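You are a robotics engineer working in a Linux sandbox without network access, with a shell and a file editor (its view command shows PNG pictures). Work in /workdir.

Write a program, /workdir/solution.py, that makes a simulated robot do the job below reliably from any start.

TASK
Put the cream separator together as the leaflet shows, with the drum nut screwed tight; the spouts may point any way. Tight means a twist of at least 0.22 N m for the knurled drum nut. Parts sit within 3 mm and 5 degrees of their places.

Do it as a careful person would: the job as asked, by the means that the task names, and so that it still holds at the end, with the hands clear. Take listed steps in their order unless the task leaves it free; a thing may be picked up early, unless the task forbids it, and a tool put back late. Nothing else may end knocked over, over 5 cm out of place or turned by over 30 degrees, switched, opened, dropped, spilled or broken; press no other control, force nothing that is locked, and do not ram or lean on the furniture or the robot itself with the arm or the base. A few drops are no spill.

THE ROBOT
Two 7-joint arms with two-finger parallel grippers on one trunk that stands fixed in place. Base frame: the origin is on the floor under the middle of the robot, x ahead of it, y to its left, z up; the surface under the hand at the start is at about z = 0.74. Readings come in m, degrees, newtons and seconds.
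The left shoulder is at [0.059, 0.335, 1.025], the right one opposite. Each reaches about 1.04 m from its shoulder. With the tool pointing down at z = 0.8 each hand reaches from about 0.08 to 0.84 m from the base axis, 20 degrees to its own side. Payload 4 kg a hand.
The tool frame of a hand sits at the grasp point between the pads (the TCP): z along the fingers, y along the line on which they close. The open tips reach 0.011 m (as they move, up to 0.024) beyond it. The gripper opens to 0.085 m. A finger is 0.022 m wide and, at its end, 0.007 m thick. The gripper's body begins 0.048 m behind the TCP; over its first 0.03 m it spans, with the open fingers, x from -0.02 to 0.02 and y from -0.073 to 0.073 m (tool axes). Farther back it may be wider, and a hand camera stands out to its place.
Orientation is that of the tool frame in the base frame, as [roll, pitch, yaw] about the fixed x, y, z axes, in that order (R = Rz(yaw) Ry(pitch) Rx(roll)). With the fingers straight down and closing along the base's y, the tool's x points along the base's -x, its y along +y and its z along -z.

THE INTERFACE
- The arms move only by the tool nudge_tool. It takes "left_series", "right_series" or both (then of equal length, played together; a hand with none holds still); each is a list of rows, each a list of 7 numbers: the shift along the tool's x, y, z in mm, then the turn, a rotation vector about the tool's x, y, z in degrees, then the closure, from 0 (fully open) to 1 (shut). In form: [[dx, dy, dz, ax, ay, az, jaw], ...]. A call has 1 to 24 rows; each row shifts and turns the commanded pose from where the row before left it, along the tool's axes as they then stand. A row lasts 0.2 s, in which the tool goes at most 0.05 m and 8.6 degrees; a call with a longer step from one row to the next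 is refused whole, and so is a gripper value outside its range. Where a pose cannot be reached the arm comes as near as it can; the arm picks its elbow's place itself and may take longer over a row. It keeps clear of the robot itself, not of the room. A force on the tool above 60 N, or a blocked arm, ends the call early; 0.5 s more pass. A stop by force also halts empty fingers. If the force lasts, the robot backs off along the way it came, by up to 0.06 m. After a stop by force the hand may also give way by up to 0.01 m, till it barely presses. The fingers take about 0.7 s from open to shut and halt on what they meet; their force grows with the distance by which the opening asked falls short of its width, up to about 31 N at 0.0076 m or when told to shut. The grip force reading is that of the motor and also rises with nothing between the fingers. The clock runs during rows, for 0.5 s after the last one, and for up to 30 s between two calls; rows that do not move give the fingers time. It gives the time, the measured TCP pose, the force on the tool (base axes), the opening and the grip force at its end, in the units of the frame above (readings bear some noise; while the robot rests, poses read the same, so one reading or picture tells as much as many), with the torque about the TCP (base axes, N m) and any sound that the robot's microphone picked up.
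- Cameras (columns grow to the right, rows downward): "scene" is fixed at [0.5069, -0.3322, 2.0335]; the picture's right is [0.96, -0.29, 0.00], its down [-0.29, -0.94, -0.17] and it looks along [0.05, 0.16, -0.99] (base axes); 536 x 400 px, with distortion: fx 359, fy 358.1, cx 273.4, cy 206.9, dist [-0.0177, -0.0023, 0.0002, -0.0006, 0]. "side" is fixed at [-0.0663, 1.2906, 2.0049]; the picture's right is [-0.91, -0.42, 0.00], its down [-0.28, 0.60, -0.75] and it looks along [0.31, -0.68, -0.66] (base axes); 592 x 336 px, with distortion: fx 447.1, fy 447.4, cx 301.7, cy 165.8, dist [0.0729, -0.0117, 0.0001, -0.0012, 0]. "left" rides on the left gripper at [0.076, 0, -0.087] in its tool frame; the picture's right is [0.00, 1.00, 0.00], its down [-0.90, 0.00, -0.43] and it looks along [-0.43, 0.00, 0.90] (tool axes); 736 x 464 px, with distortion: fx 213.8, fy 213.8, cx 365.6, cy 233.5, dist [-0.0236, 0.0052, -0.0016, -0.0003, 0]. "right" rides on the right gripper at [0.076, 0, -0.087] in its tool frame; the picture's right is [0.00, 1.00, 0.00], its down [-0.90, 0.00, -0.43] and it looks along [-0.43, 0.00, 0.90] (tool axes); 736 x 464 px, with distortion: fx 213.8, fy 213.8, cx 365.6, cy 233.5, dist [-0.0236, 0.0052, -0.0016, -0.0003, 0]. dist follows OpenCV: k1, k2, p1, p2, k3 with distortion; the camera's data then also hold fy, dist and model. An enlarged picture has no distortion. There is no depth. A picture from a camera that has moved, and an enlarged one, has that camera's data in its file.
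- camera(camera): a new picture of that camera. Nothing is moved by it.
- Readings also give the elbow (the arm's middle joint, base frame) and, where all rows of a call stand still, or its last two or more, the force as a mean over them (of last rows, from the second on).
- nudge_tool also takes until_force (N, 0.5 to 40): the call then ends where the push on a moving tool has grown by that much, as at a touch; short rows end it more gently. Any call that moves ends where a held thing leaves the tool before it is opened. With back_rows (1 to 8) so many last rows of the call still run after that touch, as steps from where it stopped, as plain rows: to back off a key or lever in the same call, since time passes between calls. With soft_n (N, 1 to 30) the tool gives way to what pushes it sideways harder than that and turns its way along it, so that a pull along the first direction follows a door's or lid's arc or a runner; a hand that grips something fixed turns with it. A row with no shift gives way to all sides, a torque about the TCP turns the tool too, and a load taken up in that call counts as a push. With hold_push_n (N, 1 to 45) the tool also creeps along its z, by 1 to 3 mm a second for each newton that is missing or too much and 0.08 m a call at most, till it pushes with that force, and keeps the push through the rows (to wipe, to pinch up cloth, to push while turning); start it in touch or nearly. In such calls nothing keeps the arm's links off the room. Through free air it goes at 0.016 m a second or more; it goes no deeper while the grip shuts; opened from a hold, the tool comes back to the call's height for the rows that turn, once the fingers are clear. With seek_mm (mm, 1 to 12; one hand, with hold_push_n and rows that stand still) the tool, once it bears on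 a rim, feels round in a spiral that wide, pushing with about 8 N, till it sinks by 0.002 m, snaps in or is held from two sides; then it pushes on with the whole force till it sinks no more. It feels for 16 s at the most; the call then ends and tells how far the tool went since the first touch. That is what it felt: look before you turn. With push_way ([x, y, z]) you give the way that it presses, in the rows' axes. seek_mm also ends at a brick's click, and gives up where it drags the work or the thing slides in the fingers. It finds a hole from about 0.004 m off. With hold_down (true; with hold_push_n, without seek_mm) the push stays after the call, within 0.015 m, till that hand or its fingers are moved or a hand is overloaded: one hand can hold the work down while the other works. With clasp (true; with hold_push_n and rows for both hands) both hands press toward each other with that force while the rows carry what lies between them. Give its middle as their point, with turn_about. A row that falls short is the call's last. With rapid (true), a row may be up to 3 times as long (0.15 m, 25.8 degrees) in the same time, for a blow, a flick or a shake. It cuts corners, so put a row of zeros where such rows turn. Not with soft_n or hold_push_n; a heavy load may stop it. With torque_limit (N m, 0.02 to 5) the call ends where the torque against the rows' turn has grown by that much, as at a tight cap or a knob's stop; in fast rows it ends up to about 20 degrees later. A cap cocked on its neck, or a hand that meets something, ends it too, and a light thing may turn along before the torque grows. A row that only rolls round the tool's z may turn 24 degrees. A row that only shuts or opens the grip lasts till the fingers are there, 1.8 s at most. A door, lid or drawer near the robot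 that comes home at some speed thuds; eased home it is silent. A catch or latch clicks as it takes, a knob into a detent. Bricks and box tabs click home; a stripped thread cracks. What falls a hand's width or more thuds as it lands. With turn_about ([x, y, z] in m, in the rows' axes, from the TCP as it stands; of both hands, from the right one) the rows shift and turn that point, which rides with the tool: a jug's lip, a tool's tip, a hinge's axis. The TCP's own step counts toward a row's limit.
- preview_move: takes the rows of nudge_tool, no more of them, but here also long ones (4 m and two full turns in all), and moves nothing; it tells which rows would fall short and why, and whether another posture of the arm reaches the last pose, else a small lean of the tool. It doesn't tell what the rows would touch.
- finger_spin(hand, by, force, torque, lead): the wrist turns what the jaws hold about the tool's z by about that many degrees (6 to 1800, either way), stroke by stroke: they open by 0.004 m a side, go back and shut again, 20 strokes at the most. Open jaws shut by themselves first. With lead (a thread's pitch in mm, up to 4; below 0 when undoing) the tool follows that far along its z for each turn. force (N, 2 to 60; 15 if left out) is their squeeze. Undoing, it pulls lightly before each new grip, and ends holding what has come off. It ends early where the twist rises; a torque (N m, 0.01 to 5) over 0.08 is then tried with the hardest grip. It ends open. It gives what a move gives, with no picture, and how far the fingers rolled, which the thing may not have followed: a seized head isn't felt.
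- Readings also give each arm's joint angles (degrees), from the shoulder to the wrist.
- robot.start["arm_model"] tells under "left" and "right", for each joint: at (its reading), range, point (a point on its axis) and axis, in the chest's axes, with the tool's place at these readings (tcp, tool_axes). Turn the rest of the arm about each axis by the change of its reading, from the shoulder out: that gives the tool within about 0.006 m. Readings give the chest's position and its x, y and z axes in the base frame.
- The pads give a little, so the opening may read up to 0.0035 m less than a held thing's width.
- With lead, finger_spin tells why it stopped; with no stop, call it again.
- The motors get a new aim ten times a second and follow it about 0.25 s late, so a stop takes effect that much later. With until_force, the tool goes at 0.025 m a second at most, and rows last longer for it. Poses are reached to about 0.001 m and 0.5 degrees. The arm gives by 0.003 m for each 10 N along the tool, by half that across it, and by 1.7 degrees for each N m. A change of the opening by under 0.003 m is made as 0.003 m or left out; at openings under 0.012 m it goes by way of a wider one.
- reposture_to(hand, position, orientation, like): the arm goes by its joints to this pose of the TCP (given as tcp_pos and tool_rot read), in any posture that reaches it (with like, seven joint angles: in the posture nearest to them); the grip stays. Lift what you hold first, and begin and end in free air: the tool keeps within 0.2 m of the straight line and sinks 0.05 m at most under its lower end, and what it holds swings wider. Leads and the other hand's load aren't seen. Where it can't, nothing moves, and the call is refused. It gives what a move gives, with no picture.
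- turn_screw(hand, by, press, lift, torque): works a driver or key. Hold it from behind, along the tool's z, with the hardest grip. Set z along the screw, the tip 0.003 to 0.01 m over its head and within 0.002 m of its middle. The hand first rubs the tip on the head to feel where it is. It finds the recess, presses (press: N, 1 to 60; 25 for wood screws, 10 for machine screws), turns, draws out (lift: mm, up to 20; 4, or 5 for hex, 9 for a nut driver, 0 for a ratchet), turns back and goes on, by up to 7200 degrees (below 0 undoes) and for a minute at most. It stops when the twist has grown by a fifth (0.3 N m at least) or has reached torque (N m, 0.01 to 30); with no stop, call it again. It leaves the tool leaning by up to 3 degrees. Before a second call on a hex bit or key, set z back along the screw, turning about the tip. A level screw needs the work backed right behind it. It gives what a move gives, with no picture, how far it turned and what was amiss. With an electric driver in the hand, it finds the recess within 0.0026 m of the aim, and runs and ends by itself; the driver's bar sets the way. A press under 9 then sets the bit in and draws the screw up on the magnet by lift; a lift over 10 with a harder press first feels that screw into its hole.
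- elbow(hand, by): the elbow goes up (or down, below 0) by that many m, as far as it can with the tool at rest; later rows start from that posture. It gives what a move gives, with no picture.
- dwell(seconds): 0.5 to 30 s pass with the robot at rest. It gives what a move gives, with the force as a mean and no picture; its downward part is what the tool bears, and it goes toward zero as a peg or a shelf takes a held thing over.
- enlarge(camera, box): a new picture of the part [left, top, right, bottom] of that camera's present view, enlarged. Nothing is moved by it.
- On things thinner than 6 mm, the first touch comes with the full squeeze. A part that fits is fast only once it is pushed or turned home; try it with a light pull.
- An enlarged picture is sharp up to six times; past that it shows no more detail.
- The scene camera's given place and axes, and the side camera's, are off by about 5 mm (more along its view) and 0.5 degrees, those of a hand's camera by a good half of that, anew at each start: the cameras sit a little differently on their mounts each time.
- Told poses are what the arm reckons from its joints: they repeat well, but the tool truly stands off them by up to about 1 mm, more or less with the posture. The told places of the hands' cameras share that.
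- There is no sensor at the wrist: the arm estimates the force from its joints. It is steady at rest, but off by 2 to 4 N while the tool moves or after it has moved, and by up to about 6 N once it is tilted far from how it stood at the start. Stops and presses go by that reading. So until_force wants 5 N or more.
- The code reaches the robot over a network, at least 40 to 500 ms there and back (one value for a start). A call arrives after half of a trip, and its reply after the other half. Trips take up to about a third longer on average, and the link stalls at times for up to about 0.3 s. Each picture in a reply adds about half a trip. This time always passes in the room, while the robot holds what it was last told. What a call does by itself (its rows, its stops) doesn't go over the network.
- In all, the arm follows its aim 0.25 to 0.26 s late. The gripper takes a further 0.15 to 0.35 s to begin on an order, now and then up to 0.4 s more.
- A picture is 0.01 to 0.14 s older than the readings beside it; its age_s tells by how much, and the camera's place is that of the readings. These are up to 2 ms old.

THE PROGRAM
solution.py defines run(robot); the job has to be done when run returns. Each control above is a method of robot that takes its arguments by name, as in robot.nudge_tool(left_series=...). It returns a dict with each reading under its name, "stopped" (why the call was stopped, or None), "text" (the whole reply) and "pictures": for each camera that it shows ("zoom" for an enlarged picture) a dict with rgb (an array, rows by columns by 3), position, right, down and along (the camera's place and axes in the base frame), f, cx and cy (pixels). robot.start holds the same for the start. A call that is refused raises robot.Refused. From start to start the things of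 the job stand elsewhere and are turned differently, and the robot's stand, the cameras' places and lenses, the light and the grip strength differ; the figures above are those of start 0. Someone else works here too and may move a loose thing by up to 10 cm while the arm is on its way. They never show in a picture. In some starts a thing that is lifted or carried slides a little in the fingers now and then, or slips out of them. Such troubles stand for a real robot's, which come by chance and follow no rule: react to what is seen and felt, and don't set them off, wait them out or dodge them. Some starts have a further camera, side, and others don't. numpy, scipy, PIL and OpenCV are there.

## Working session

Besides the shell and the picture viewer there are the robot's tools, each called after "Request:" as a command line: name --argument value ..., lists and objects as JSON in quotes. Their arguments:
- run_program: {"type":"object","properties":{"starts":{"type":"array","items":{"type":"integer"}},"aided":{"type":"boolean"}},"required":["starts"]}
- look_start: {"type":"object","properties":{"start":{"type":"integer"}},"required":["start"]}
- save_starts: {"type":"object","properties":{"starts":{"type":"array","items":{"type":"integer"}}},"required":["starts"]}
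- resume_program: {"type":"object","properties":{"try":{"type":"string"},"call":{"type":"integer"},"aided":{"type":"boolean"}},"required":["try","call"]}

Start 0 reads:
t: 0.0
left_tcp_pos: [0.5046, 0.2035, 1.0163]
left_tool_rot: [180.0, 0.1, -180.0]
left_wrist_force: [0.0, 0.0, 0.0]
left_torque: [0.0, 0.0, 0.0]
left_grip_width: 0.0853
left_grasp_force: 0.1
left_joint angles: [-10.6, 28.0, -41.8, 82.9, 18.8, 76.1, 147.6]
left_elbow: [0.249, 0.3731, 1.398]
right_tcp_pos: [0.4914, -0.2324, 1.0667]
right_tool_rot: [179.9, 0.1, -180.0]
right_wrist_force: [0.0, 0.0, 0.0]
right_torque: [0.0, 0.0, 0.0]
right_grip_width: 0.0853
right_grasp_force: 0.2
right_joint angles: [-26.6, 32.0, -68.0, 79.2, 29.5, 87.8, 140.8]
right_elbow: [0.2511, -0.4362, 1.3851]
chest position: [0.0001, -0.0, 1.0248]
chest axes: [[1.0, 0.0004, 0.0], [-0.0004, 1.0, 0.0], [0.0, 0.0, 1.0]]
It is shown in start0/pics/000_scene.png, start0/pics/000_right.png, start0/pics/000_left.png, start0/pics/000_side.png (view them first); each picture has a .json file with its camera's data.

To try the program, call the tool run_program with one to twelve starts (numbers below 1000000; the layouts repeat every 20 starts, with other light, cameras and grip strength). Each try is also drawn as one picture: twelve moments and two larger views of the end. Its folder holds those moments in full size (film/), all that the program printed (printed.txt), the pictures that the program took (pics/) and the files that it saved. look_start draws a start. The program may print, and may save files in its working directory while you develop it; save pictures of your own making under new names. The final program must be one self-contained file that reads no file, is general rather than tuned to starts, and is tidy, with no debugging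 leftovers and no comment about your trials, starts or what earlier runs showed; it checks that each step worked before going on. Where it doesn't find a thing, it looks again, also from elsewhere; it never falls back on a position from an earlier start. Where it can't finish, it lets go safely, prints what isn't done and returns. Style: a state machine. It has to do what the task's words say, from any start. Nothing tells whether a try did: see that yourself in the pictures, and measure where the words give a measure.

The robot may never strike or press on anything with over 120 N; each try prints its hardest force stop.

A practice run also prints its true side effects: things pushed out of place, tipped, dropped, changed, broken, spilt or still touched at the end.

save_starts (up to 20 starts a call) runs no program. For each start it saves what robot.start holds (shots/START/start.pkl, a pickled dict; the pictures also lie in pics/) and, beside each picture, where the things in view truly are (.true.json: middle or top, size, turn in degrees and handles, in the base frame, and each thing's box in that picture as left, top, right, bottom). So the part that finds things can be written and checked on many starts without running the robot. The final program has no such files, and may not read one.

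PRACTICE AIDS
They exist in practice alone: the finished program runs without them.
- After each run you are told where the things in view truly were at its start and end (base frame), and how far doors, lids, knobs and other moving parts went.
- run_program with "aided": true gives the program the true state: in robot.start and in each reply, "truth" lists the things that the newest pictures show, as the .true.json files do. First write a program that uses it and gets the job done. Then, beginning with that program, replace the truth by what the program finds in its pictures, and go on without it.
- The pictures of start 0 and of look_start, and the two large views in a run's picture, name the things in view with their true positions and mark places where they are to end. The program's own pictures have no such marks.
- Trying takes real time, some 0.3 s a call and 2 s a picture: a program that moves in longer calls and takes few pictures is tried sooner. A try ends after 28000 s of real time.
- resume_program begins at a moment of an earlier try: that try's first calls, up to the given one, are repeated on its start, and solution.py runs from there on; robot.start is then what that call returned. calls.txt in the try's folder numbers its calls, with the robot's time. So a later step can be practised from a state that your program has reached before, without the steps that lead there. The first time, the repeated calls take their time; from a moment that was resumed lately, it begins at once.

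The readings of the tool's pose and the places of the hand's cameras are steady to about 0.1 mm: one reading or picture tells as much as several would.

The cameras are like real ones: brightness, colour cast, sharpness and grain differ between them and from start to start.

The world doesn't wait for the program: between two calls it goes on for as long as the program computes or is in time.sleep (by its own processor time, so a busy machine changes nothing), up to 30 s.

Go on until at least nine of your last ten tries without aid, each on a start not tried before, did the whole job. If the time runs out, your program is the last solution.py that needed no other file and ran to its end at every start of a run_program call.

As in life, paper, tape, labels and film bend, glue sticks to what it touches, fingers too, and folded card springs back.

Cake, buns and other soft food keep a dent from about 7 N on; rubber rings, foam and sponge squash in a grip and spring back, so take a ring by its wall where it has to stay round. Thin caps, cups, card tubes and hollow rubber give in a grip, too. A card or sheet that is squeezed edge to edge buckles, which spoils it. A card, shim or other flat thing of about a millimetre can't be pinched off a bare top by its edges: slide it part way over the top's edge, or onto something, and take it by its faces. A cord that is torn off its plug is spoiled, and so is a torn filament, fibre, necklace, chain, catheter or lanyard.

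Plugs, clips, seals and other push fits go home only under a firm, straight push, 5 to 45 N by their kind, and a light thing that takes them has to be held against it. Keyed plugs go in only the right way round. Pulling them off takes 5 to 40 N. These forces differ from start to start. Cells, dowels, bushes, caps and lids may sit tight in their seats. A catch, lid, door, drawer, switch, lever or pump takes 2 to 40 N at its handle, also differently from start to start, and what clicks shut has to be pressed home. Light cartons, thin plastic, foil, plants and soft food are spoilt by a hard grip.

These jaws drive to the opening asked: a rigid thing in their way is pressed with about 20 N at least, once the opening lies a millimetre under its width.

```bash
cd /workdir; ls -laR . | head -50; cat start0/pics/*.json; nproc; free -g; python3 -c "import cv2, numpy, scipy; print(cv2.__version__, numpy.__version__, scipy.__version__)"
```

```text
.:
total 16
drwxr-xr-x  4 agent agent 4096 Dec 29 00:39 .
drwxr-xr-x 22 root  root  4096 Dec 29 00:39 ..
drwxr-xr-x  2 agent agent 4096 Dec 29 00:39 pics
drwxr-xr-x  3 agent agent 4096 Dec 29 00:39 start0

./pics:
total 8
drwxr-xr-x 2 agent agent 4096 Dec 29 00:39 .
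drwxr-xr-x 4 agent agent 4096 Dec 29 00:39 ..

./start0:
total 12
drwxr-xr-x 3 agent agent 4096 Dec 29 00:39 .
drwxr-xr-x 4 agent agent 4096 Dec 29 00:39 ..
drwxr-xr-x 2 agent agent 4096 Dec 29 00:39 pics

./start0/pics:
total 1632
drwxr-xr-x 2 agent agent   4096 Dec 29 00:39 .
drwxr-xr-x 3 agent agent   4096 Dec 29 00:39 ..
-rw-r--r-- 1 agent agent    277 Jan  1  1970 000_left.json
-rw-r--r-- 1 agent agent 500943 Jan  1  1970 000_left.png
-rw-r--r-- 1 agent agent    276 Jan  1  1970 000_right.json
-rw-r--r-- 1 agent agent 452014 Jan  1  1970 000_right.png
-rw-r--r-- 1 agent agent    276 Jan  1  1970 000_scene.json
-rw-r--r-- 1 agent agent 341666 Jan  1  1970 000_scene.png
-rw-r--r-- 1 agent agent    278 Jan  1  1970 000_side.json
-rw-r--r-- 1 agent agent 342210 Jan  1  1970 000_side.png
{"position": [0.4278, 0.2032, 1.1027], "right": [0.0012, 1.0, -0.0004], "down": [0.9012, -0.0008, 0.4333], "along": [0.4333, -0.0009, -0.9012], "f": 213.8, "cx": 365.6, "cy": 233.5, "fy": 213.8, "dist": [-0.0236, 0.0052, -0.0016, -0.0003, 0], "model": "radial", "age_s": 0.018}{"position": [0.4142, -0.2335, 1.1533], "right": [0.0013, 1.0, 0.0008], "down": [0.9017, -0.0015, 0.4325], "along": [0.4325, 0.0002, -0.9017], "f": 213.8, "cx": 365.6, "cy": 233.5, "fy": 213.8, "dist": [-0.0236, 0.0052, -0.0016, -0.0003, 0], "model": "radial", "age_s": 0.014}{"position": [0.5069, -0.3322, 2.0335], "right": [0.956, -0.2934, 0.0], "down": [-0.2891, -0.9421, -0.17], "along": [0.0499, 0.1626, -0.9854], "f": 359.0, "cx": 273.4, "cy": 206.9, "fy": 358.1, "dist": [-0.0177, -0.0023, 0.0002, -0.0006, 0], "model": "radial", "age_s": 0.014}{"position": [-0.0663, 1.2906, 2.0049], "right": [-0.9075, -0.4201, 0.0], "down": [-0.2788, 0.6022, -0.7481], "along": [0.3143, -0.6789, -0.6636], "f": 447.1, "cx": 301.7, "cy":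 165.8, "fy": 447.4, "dist": [0.0729, -0.0117, 0.0001, -0.0012, 0], "model": "radial", "age_s": 0.03}2
               total        used        free      shared  buff/cache   available
Mem:               3           0           3           0           0           3
Swap:              0           0           0
4.12.0 2.3.5 1.16.1
```

View /workdir/start0/pics/000_scene.png

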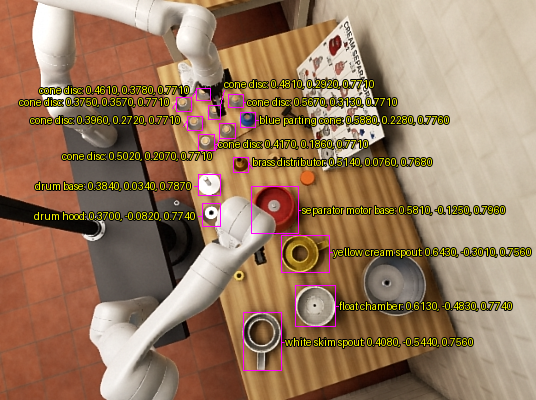

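View /workdir/start0/pics/000_right.png

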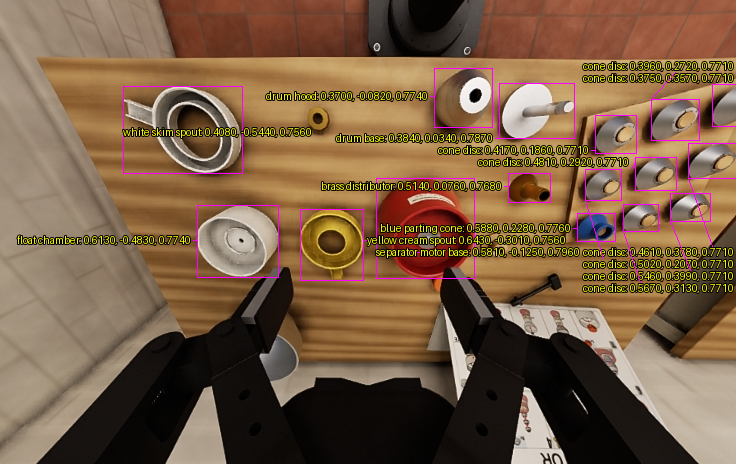

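View /workdir/start0/pics/000_left.png

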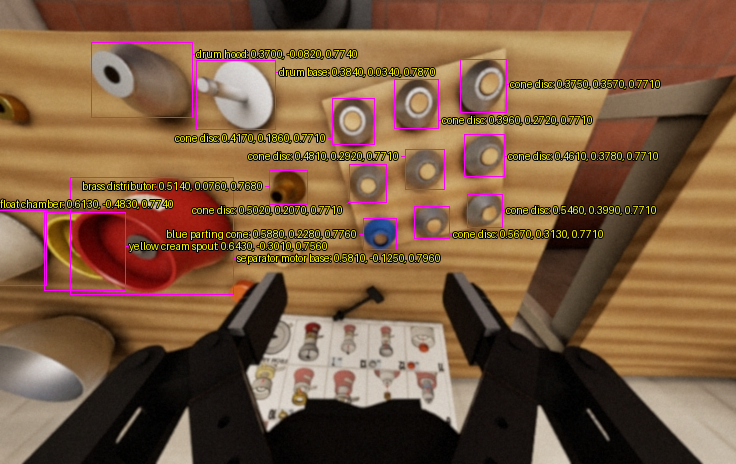

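View /workdir/start0/pics/000_side.png

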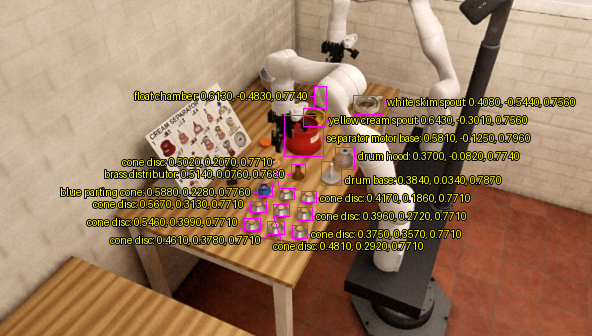

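Request:
save_starts --starts '[0,1,2,3,4,5,6,7,8,9,10,11,12,13,14,15,16,17,18,19]'

```text
shots/0: start.pkl, pics/000_scene.true.json, pics/000_right.true.json, pics/000_left.true.json, pics/000_side.true.json
shots/1: start.pkl, pics/000_scene.true.json, pics/000_right.true.json, pics/000_left.true.json, pics/000_side.true.json
shots/2: start.pkl, pics/000_scene.true.json, pics/000_right.true.json, pics/000_left.true.json, pics/000_side.true.json
shots/3: start.pkl, pics/000_scene.true.json, pics/000_right.true.json, pics/000_left.true.json, pics/000_side.true.json
shots/4: start.pkl, pics/000_scene.true.json, pics/000_right.true.json, pics/000_left.true.json, pics/000_side.true.json
shots/5: start.pkl, pics/000_scene.true.json, pics/000_right.true.json, pics/000_left.true.json, pics/000_side.true.json
shots/6: start.pkl, pics/000_scene.true.json, pics/000_right.true.json, pics/000_left.true.json, pics/000_side.true.json
shots/7: start.pkl, pics/000_scene.true.json, pics/000_right.true.json, pics/000_left.true.json, pics/000_side.true.json
shots/8: start.pkl, pics/000_scene.true.json, pics/000_right.true.json, pics/000_left.true.json, pics/000_side.true.json
shots/9: start.pkl, pics/000_scene.true.json, pics/000_right.true.json, pics/000_left.true.json, pics/000_side.true.json
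shots/10: start.pkl, pics/000_scene.true.json, pics/000_right.true.json, pics/000_left.true.json, pics/000_side.true.json
shots/11: start.pkl, pics/000_scene.true.json, pics/000_right.true.json, pics/000_left.true.json, pics/000_side.true.json
shots/12: start.pkl, pics/000_scene.true.json, pics/000_right.true.json, pics/000_left.true.json, pics/000_side.true.json
shots/13: start.pkl, pics/000_scene.true.json, pics/000_right.true.json, pics/000_left.true.json, pics/000_side.true.json
shots/14: start.pkl, pics/000_scene.true.json, pics/000_right.true.json, pics/000_left.true.json, pics/000_side.true.json
shots/15: start.pkl, pics/000_scene.true.json, pics/000_right.true.json, pics/000_left.true.json, pics/000_side.true.json
shots/16: start.pkl, pics/000_scene.true.json, pics/000_right.true.json, pics/000_left.true.json, pics/000_side.true.json
shots/17: start.pkl, pics/000_scene.true.json, pics/000_right.true.json, pics/000_left.true.json, pics/000_side.true.json
shots/18: start.pkl, pics/000_scene.true.json, pics/000_right.true.json, pics/000_left.true.json, pics/000_side.true.json
shots/19: start.pkl, pics/000_scene.true.json, pics/000_right.true.json, pics/000_left.true.json, pics/000_side.true.json
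```

```bash
cd /workdir; ls -R shots/0; for f in shots/0/pics/*.true.json; do echo $f; cat $f; echo; done; python3 -c "
import pickle
s=pickle.load(open('shots/0/start.pkl','rb'))
for k,v in s.items():
    if k=='pictures':
        for c,p in v.items(): print(c,{a:(b.shape if a=='rgb' else b) for a,b in p.items()})
    else: print(k,':',v)
"
```

```text
shots/0:
pics
start.pkl

shots/0/pics:
000_left.json
000_left.png
000_left.true.json
000_right.json
000_right.png
000_right.true.json
000_scene.json
000_scene.png
000_scene.true.json
000_side.json
000_side.png
000_side.true.json
shots/0/pics/000_left.true.json
{"time_s": 0.0, "things": [{"name": "separator motor base", "centre": [0.581, -0.125, 0.796], "size": [0.172, 0.172, 0.112], "yaw": -93.0, "tilt": 0, "foot_top_z": [0.74, 0.852], "box": [70, 177, 233, 294]}, {"name": "drum base", "centre": [0.384, 0.034, 0.787], "size": [0.08, 0.08, 0.093], "yaw": -67.0, "tilt": 0, "foot_top_z": [0.74, 0.833], "box": [196, 60, 275, 129]}, {"name": "brass distributor", "centre": [0.514, 0.076, 0.768], "size": [0.056, 0.053, 0.057], "yaw": 81.0, "tilt": 0, "foot_top_z": [0.74, 0.797], "box": [269, 170, 307, 204]}, {"name": "cone disc", "centre": [0.375, 0.357, 0.771], "size": [0.058, 0.058, 0.017], "yaw": -76.0, "tilt": 0, "foot_top_z": [0.763, 0.78], "box": [460, 59, 506, 112]}, {"name": "cone disc", "centre": [0.396, 0.272, 0.771], "size": [0.058, 0.058, 0.017], "yaw": -76.0, "tilt": 0, "foot_top_z": [0.763, 0.78], "box": [394, 79, 438, 128]}, {"name": "cone disc", "centre": [0.417, 0.186, 0.771], "size": [0.058, 0.058, 0.017], "yaw": -76.0, "tilt": 0, "foot_top_z": [0.763, 0.78], "box": [332, 98, 374, 144]}, {"name": "cone disc", "centre": [0.461, 0.378, 0.771], "size": [0.058, 0.058, 0.017], "yaw": -76.0, "tilt": 0, "foot_top_z":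 [0.763, 0.78], "box": [464, 134, 504, 176]}, {"name": "cone disc", "centre": [0.481, 0.292, 0.771], "size": [0.058, 0.058, 0.017], "yaw": -76.0, "tilt": 0, "foot_top_z": [0.763, 0.78], "box": [405, 149, 444, 189]}, {"name": "cone disc", "centre": [0.502, 0.207, 0.771], "size": [0.058, 0.058, 0.017], "yaw": -76.0, "tilt": 0, "foot_top_z": [0.763, 0.78], "box": [349, 164, 386, 202]}, {"name": "cone disc", "centre": [0.546, 0.399, 0.771], "size": [0.058, 0.058, 0.017], "yaw": -76.0, "tilt": 0, "foot_top_z": [0.763, 0.78], "box": [467, 194, 502, 227]}, {"name": "cone disc", "centre": [0.567, 0.313, 0.771], "size": [0.058, 0.058, 0.017], "yaw": -76.0, "tilt": 0, "foot_top_z": [0.763, 0.78], "box": [414, 206, 449, 238]}, {"name": "blue parting cone", "centre": [0.588, 0.228, 0.776], "size": [0.058, 0.058, 0.027], "yaw": -76.0, "tilt": 0, "foot_top_z": [0.763, 0.79], "box": [363, 218, 396, 249]}, {"name": "drum hood", "centre": [0.37, -0.082, 0.774], "size": [0.075, 0.073, 0.068], "yaw": -92.0, "tilt": 0, "foot_top_z": [0.74, 0.808], "box": [91, 42, 192, 117]}, {"name": "white skim spout", "centre": [0.408, -0.544, 0.756], "size": [0.128, 0.189, 0.032], "yaw": -18.0, "tilt": 0, "foot_top_z": [0.74, 0.772]}, {"name": "yellow cream spout", "centre": [0.643, -0.301, 0.756], "size": [0.128, 0.174, 0.032], "yaw": 93.0, "tilt": 0, "foot_top_z": [0.74, 0.772], "box": [44, 212, 125, 290]}, {"name": "float chamber", "centre": [0.613, -0.483, 0.774], "size": [0.128, 0.128, 0.068], "yaw": -90.0, "tilt": 0, "foot_top_z": [0.74, 0.808], "box": [-10, 210, 46, 285]}]}
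shots/0/pics/000_right.true.json
{"time_s": 0.0, "things": [{"name": "separator motor base", "centre": [0.581, -0.125, 0.796], "size": [0.172, 0.172, 0.112], "yaw": -93.0, "tilt": 0, "foot_top_z": [0.74, 0.852], "box": [376, 178, 474, 278]}, {"name": "drum base", "centre": [0.384, 0.034, 0.787], "size": [0.08, 0.08, 0.093], "yaw": -67.0, "tilt": 0, "foot_top_z": [0.74, 0.833], "box": [499, 83, 574, 138]}, {"name": "brass distributor", "centre": [0.514, 0.076, 0.768], "size": [0.056, 0.053, 0.057], "yaw": 81.0, "tilt": 0, "foot_top_z": [0.74, 0.797], "box": [508, 173, 550, 202]}, {"name": "cone disc", "centre": [0.375, 0.357, 0.771], "size": [0.058, 0.058, 0.017], "yaw": -76.0, "tilt": 0, "foot_top_z": [0.763, 0.78], "box": [712, 84, 743, 126]}, {"name": "cone disc", "centre": [0.396, 0.272, 0.771], "size": [0.058, 0.058, 0.017], "yaw": -76.0, "tilt": 0, "foot_top_z": [0.763, 0.78], "box": [651, 99, 699, 140]}, {"name": "cone disc", "centre": [0.417, 0.186, 0.771], "size": [0.058, 0.058, 0.017], "yaw": -76.0, "tilt": 0, "foot_top_z": [0.763, 0.78], "box": [595, 115, 636, 153]}, {"name": "cone disc", "centre": [0.461, 0.378, 0.771], "size": [0.058, 0.058, 0.017], "yaw": -76.0, "tilt": 0, "foot_top_z": [0.763, 0.78], "box": [688, 143, 736, 178]}, {"name": "cone disc", "centre": [0.481, 0.292, 0.771], "size": [0.058, 0.058, 0.017], "yaw": -76.0, "tilt": 0, "foot_top_z": [0.763, 0.78], "box": [635, 157, 676, 190]}, {"name": "cone disc", "centre": [0.502, 0.207, 0.771], "size": [0.058, 0.058, 0.017], "yaw": -76.0, "tilt": 0, "foot_top_z": [0.763, 0.78], "box": [585, 169, 621, 200]}, {"name": "cone disc", "centre": [0.546, 0.399, 0.771], "size": [0.058, 0.058, 0.017], "yaw": -76.0, "tilt": 0, "foot_top_z": [0.763, 0.78], "box": [670, 193, 710, 221]}, {"name": "cone disc", "centre":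 [0.567, 0.313, 0.771], "size": [0.058, 0.058, 0.017], "yaw": -76.0, "tilt": 0, "foot_top_z": [0.763, 0.78], "box": [623, 204, 658, 231]}, {"name": "blue parting cone", "centre": [0.588, 0.228, 0.776], "size": [0.058, 0.058, 0.027], "yaw": -76.0, "tilt": 0, "foot_top_z": [0.763, 0.79], "box": [577, 213, 615, 241]}, {"name": "drum hood", "centre": [0.37, -0.082, 0.774], "size": [0.075, 0.073, 0.068], "yaw": -92.0, "tilt": 0, "foot_top_z": [0.74, 0.808], "box": [434, 68, 492, 127]}, {"name": "white skim spout", "centre": [0.408, -0.544, 0.756], "size": [0.128, 0.189, 0.032], "yaw": -18.0, "tilt": 0, "foot_top_z": [0.74, 0.772], "box": [123, 86, 242, 173]}, {"name": "yellow cream spout", "centre": [0.643, -0.301, 0.756], "size": [0.128, 0.174, 0.032], "yaw": 93.0, "tilt": 0, "foot_top_z": [0.74, 0.772], "box": [300, 209, 363, 280]}, {"name": "float chamber", "centre": [0.613, -0.483, 0.774], "size": [0.128, 0.128, 0.068], "yaw": -90.0, "tilt": 0, "foot_top_z": [0.74, 0.808], "box": [197, 205, 278, 277]}]}
shots/0/pics/000_scene.true.json
{"time_s": 0.0, "things": [{"name": "separator motor base", "centre": [0.581, -0.125, 0.796], "size": [0.172, 0.172, 0.112], "yaw": -93.0, "tilt": 0, "foot_top_z": [0.74, 0.852], "box": [251, 186, 298, 233]}, {"name": "drum base", "centre": [0.384, 0.034, 0.787], "size": [0.08, 0.08, 0.093], "yaw": -67.0, "tilt": 0, "foot_top_z": [0.74, 0.833], "box": [198, 174, 220, 195]}, {"name": "brass distributor", "centre": [0.514, 0.076, 0.768], "size": [0.056, 0.053, 0.057], "yaw": 81.0, "tilt": 0, "foot_top_z": [0.74, 0.797], "box": [233, 157, 248, 172]}, {"name": "cone disc", "centre": [0.375, 0.357, 0.771], "size": [0.058, 0.058, 0.017], "yaw": -76.0, "tilt": 0, "foot_top_z": [0.763, 0.78], "box": [176, 97, 191, 111]}, {"name": "cone disc", "centre":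 [0.396, 0.272, 0.771], "size": [0.058, 0.058, 0.017], "yaw": -76.0, "tilt": 0, "foot_top_z": [0.763, 0.78], "box": [187, 116, 202, 130]}, {"name": "cone disc", "centre": [0.417, 0.186, 0.771], "size": [0.058, 0.058, 0.017], "yaw": -76.0, "tilt": 0, "foot_top_z": [0.763, 0.78], "box": [198, 134, 214, 150]}, {"name": "cone disc", "centre": [0.461, 0.378, 0.771], "size": [0.058, 0.058, 0.017], "yaw": -76.0, "tilt": 0, "foot_top_z": [0.763, 0.78], "box": [196, 88, 210, 100]}, {"name": "cone disc", "centre": [0.481, 0.292, 0.771], "size": [0.058, 0.058, 0.017], "yaw": -76.0, "tilt": 0, "foot_top_z": [0.763, 0.78], "box": [208, 105, 220, 119]}, {"name": "cone disc", "centre": [0.502, 0.207, 0.771], "size": [0.058, 0.058, 0.017], "yaw": -76.0, "tilt": 0, "foot_top_z": [0.763, 0.78], "box": [219, 123, 235, 138]}, {"name": "cone disc", "centre": [0.546, 0.399, 0.771], "size": [0.058, 0.058, 0.017], "yaw": -76.0, "tilt": 0, "foot_top_z": [0.763, 0.78]}, {"name": "cone disc", "centre": [0.567, 0.313, 0.771], "size": [0.058, 0.058, 0.017], "yaw": -76.0, "tilt": 0, "foot_top_z": [0.763, 0.78], "box": [228, 94, 243, 107]}, {"name": "blue parting cone", "centre": [0.588, 0.228, 0.776], "size": [0.058, 0.058, 0.027], "yaw": -76.0, "tilt": 0, "foot_top_z": [0.763, 0.79], "box": [240, 112, 255, 127]}, {"name": "drum hood", "centre": [0.37, -0.082, 0.774], "size": [0.075, 0.073, 0.068], "yaw": -92.0, "tilt": 0, "foot_top_z": [0.74, 0.808], "box": [202, 203, 220, 226]}, {"name": "white skim spout", "centre": [0.408, -0.544, 0.756], "size": [0.128, 0.189, 0.032], "yaw": -18.0, "tilt": 0, "foot_top_z": [0.74, 0.772], "box": [243, 312, 281, 370]}, {"name": "yellow cream spout", "centre": [0.643, -0.301, 0.756], "size": [0.128, 0.174, 0.032], "yaw": 93.0, "tilt": 0, "foot_top_z": [0.74, 0.772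], "box": [281, 235, 329, 272]}, {"name": "float chamber", "centre": [0.613, -0.483, 0.774], "size": [0.128, 0.128, 0.068], "yaw": -90.0, "tilt": 0, "foot_top_z": [0.74, 0.808], "box": [295, 285, 335, 326]}]}
shots/0/pics/000_side.true.json
{"time_s": 0.0, "things": [{"name": "separator motor base", "centre": [0.581, -0.125, 0.796], "size": [0.172, 0.172, 0.112], "yaw": -93.0, "tilt": 0, "foot_top_z": [0.74, 0.852], "box": [284, 115, 323, 156]}, {"name": "drum base", "centre": [0.384, 0.034, 0.787], "size": [0.08, 0.08, 0.093], "yaw": -67.0, "tilt": 0, "foot_top_z": [0.74, 0.833], "box": [321, 161, 341, 185]}, {"name": "brass distributor", "centre": [0.514, 0.076, 0.768], "size": [0.056, 0.053, 0.057], "yaw": 81.0, "tilt": 0, "foot_top_z": [0.74, 0.797], "box": [291, 164, 305, 181]}, {"name": "cone disc", "centre": [0.375, 0.357, 0.771], "size": [0.058, 0.058, 0.017], "yaw": -76.0, "tilt": 0, "foot_top_z": [0.763, 0.78], "box": [292, 225, 307, 238]}, {"name": "cone disc", "centre": [0.396, 0.272, 0.771], "size": [0.058, 0.058, 0.017], "yaw": -76.0, "tilt": 0, "foot_top_z": [0.763, 0.78], "box": [297, 207, 312, 220]}, {"name": "cone disc", "centre": [0.417, 0.186, 0.771], "size": [0.058, 0.058, 0.017], "yaw": -76.0, "tilt": 0, "foot_top_z": [0.763, 0.78], "box": [301, 191, 316, 202]}, {"name": "cone disc", "centre": [0.461, 0.378, 0.771], "size": [0.058, 0.058, 0.017], "yaw": -76.0, "tilt": 0, "foot_top_z": [0.763, 0.78], "box": [267, 221, 284, 234]}, {"name": "cone disc", "centre": [0.481, 0.292, 0.771], "size": [0.058, 0.058, 0.017], "yaw": -76.0, "tilt": 0, "foot_top_z": [0.763, 0.78], "box": [273, 204, 289, 216]}, {"name": "cone disc", "centre": [0.502, 0.207, 0.771], "size": [0.058, 0.058, 0.017], "yaw": -76.0, "tilt": 0, "foot_top_z": [0.763, 0.78], "box": [279, 188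, 294, 199]}, {"name": "cone disc", "centre": [0.546, 0.399, 0.771], "size": [0.058, 0.058, 0.017], "yaw": -76.0, "tilt": 0, "foot_top_z": [0.763, 0.78], "box": [244, 218, 260, 230]}, {"name": "cone disc", "centre": [0.567, 0.313, 0.771], "size": [0.058, 0.058, 0.017], "yaw": -76.0, "tilt": 0, "foot_top_z": [0.763, 0.78], "box": [250, 201, 266, 212]}, {"name": "blue parting cone", "centre": [0.588, 0.228, 0.776], "size": [0.058, 0.058, 0.027], "yaw": -76.0, "tilt": 0, "foot_top_z": [0.763, 0.79], "box": [257, 183, 272, 196]}, {"name": "drum hood", "centre": [0.37, -0.082, 0.774], "size": [0.075, 0.073, 0.068], "yaw": -92.0, "tilt": 0, "foot_top_z": [0.74, 0.808], "box": [335, 147, 354, 169]}, {"name": "white skim spout", "centre": [0.408, -0.544, 0.756], "size": [0.128, 0.189, 0.032], "yaw": -18.0, "tilt": 0, "foot_top_z": [0.74, 0.772], "box": [353, 95, 383, 114]}, {"name": "yellow cream spout", "centre": [0.643, -0.301, 0.756], "size": [0.128, 0.174, 0.032], "yaw": 93.0, "tilt": 0, "foot_top_z": [0.74, 0.772], "box": [303, 108, 325, 126]}, {"name": "float chamber", "centre": [0.613, -0.483, 0.774], "size": [0.128, 0.128, 0.068], "yaw": -90.0, "tilt": 0, "foot_top_z": [0.74, 0.808], "box": [314, 86, 326, 108]}]}
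stopped : None
text : t: 0.0
left_tcp_pos: [0.5046, 0.2035, 1.0163]
left_tool_rot: [180.0, 0.1, -180.0]
left_wrist_force: [0.0, 0.0, 0.0]
left_torque: [0.0, 0.0, 0.0]
left_grip_width: 0.0853
left_grasp_force: 0.1
left_joint angles: [-10.6, 28.0, -41.8, 82.9, 18.8, 76.1, 147.6]
left_elbow: [0.249, 0.3731, 1.398]
right_tcp_pos: [0.4914, -0.2324, 1.0667]
right_tool_rot: [179.9, 0.1, -180.0]
right_wrist_force: [0.0, 0.0, 0.0]
right_torque: [0.0, 0.0, 0.0]
right_grip_width: 0.0853
right_grasp_force: 0.2
right_joint angles: [-26.6, 32.0, -68.0, 79.2, 29.5, 87.8, 140.8]
right_elbow: [0.2511, -0.4362, 1.3851]
chest position: [0.0001, -0.0, 1.0248]
chest axes: [[1.0, 0.0004, 0.0], [-0.0004, 1.0, 0.0], [0.0, 0.0, 1.0]]
t : 0.0
left_tcp_pos : [0.5046, 0.2035, 1.0163]
left_tool_rot : [180.0, 0.1, -180.0]
left_wrist_force : [0.0, 0.0, 0.0]
left_torque : [0.0, 0.0, 0.0]
left_grip_width : 0.0853
left_grasp_force : 0.1
left_joint angles : [-10.6, 28.0, -41.8, 82.9, 18.8, 76.1, 147.6]
left_elbow : [0.249, 0.3731, 1.398]
right_tcp_pos : [0.4914, -0.2324, 1.0667]
right_tool_rot : [179.9, 0.1, -180.0]
right_wrist_force : [0.0, 0.0, 0.0]
right_torque : [0.0, 0.0, 0.0]
right_grip_width : 0.0853
right_grasp_force : 0.2
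right_joint angles : [-26.6, 32.0, -68.0, 79.2, 29.5, 87.8, 140.8]
right_elbow : [0.2511, -0.4362, 1.3851]
chest position : [0.0001, -0.0, 1.0248]
chest axes : [[1.0, 0.0004, 0.0], [-0.0004, 1.0, 0.0], [0.0, 0.0, 1.0]]
scene {'position': array([ 0.5069, -0.3322,  2.0335]), 'right': array([ 0.956 , -0.2934,  0.    ]), 'down': array([-0.2891, -0.9421, -0.17  ]), 'along': array([ 0.0499,  0.1626, -0.9854]), 'f': 359.0, 'cx': 273.4, 'cy': 206.9, 'fy': 358.1, 'dist': array([-0.0177, -0.0023,  0.0002, -0.0006,  0.    ]), 'model': 'radial', 'age_s': 0.014, 'rgb': (400, 536, 3)}
right {'position': array([ 0.4142, -0.2335,  1.1533]), 'right': array([1.3e-03, 1.0e+00, 8.0e-04]), 'down': array([ 0.9017, -0.0015,  0.4325]), 'along': array([ 4.325e-01,  2.000e-04, -9.017e-01]), 'f': 213.8, 'cx': 365.6, 'cy': 233.5, 'fy': 213.8, 'dist': array([-0.0236,  0.0052, -0.0016, -0.0003,  0.    ]), 'model': 'radial', 'age_s': 0.014, 'rgb': (464, 736, 3)}
left {'position': array([0.4278, 0.2032, 1.1027]), 'right': array([ 1.2e-03,  1.0e+00, -4.0e-04]), 'down': array([ 9.012e-01, -8.000e-04,  4.333e-01]), 'along': array([ 4.333e-01, -9.000e-04, -9.012e-01]), 'f': 213.8, 'cx': 365.6, 'cy': 233.5, 'fy': 213.8, 'dist': array([-0.0236,  0.0052, -0.0016, -0.0003,  0.    ]), 'model': 'radial', 'age_s': 0.018, 'rgb': (464, 736, 3)}
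side {'position': array([-0.0663,  1.2906,  2.0049]), 'right': array([-0.9075, -0.4201,  0.    ]), 'down': array([-0.2788,  0.6022, -0.7481]), 'along': array([ 0.3143, -0.6789, -0.6636]), 'f': 447.1, 'cx': 301.7, 'cy': 165.8, 'fy': 447.4, 'dist': array([ 0.0729, -0.0117,  0.0001, -0.0012,  0.    ]), 'model': 'radial', 'age_s': 0.03, 'rgb': (336, 592, 3)}
arm_model : {'left': {'at': [-10.58, 27.97, -41.82, 82.91, 18.82, 76.11, 147.62], 'range': [[-175.0, 175.0], [-126.0, 126.0], [-175.0, 175.0], [2.0, 145.0], [-175.0, 175.0], [-117.0, 117.0], [-175.0, 175.0]], 'point': [[0.06, 0.33, -0.1284], [0.059, 0.3353, 0.0], [0.1548, 0.3597, 0.1858], [0.249, 0.3724, 0.3736], [0.4172, 0.2587, 0.326], [0.504, 0.2035, 0.3009], [0.5043, 0.2032, 0.1334]], 'axis': [[0.0, 0.0, -1.0], [-0.1837, 0.983, 0.0], [0.461, 0.0861, 0.8832], [0.4421, 0.8407, -0.3127], [0.8205, -0.5199, -0.2378], [0.5354, 0.8446, 0.0007], [0.0022, -0.0006, -1.0]], 'slides': [False, False, False, False, False, False, False], 'tcp': [0.5046, 0.2032, -0.0086], 'tool_axes': [[-1.0, -0.0002, -0.0022], [-0.0002, 1.0, -0.0006], [0.0022, -0.0006, -1.0]]}, 'right': {'at': [-26.56, 32.01, -67.98, 79.25, 29.46, 87.79, 140.84], 'range': [[-175.0, 175.0], [-126.0, 126.0], [-175.0, 175.0], [2.0, 145.0], [-175.0, 175.0], [-117.0, 117.0], [-175.0, 175.0]], 'point': [[0.06, -0.33, -0.1284], [0.0576, -0.3348, 0.0], [0.1545, -0.3904, 0.1784], [0.2508, -0.4358, 0.3599], [0.409, -0.3, 0.3553], [0.4909, -0.233, 0.3514], [0.491, -0.2327, 0.184]], 'axis': [[0.0, 0.0, 1.0], [0.4471, 0.8945, 0.0], [-0.4741, 0.237, -0.848], [-0.5355, 0.6868, 0.4914], [-0.7751, -0.6308, 0.037], [-0.6313, 0.7756, -0.0001], [-0.0012, -0.0009, 1.0]], 'slides': [False, False, False, False, False, False, False], 'tcp': [0.4912, -0.2326, 0.0419], 'tool_axes': [[-1.0,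 0.0003, -0.0012], [0.0003, 1.0, 0.0009], [0.0012, 0.0009, -1.0]]}}
```

```bash
cd /workdir; mkdir -p dev; cat > dev/mont.py <<'E'
import sys, cv2, numpy as np
def mont(imgs, cols, scale=1.0):
    h=max(i.shape[0] for i in imgs); w=max(i.shape[1] for i in imgs)
    rows=(len(imgs)+cols-1)//cols
    M=np.zeros((rows*h,cols*w,3),np.uint8)
    for k,i in enumerate(imgs):
        M[(k//cols)*h:(k//cols)*h+i.shape[0],(k%cols)*w:(k%cols)*w+i.shape[1]]=i
    if scale!=1: M=cv2.resize(M,None,fx=scale,fy=scale,interpolation=cv2.INTER_AREA if scale<1 else cv2.INTER_CUBIC)
    return M
if __name__=='__main__':
    out=sys.argv[1]; cols=int(sys.argv[2]); sc=float(sys.argv[3])
    ims=[]
    for f in sys.argv[4:]:
        i=cv2.imread(f); cv2.putText(i,f.split('/')[-1] if 'shots' not in f else f,(3,14),0,0.5,(0,255,0),1); ims.append(i)
    cv2.imwrite(out,mont(ims,cols,sc))
E
python3 dev/mont.py dev/m1.png 3 1.0 shots/{0,1,2,3,4,5,6,7,8}/pics/000_scene.png;python3 dev/mont.py dev/m2.png 4 1.0 shots/{9,10,11,12,13,14,15,16,17,18,19}/pics/000_scene.png
```

```text
(no output)
```

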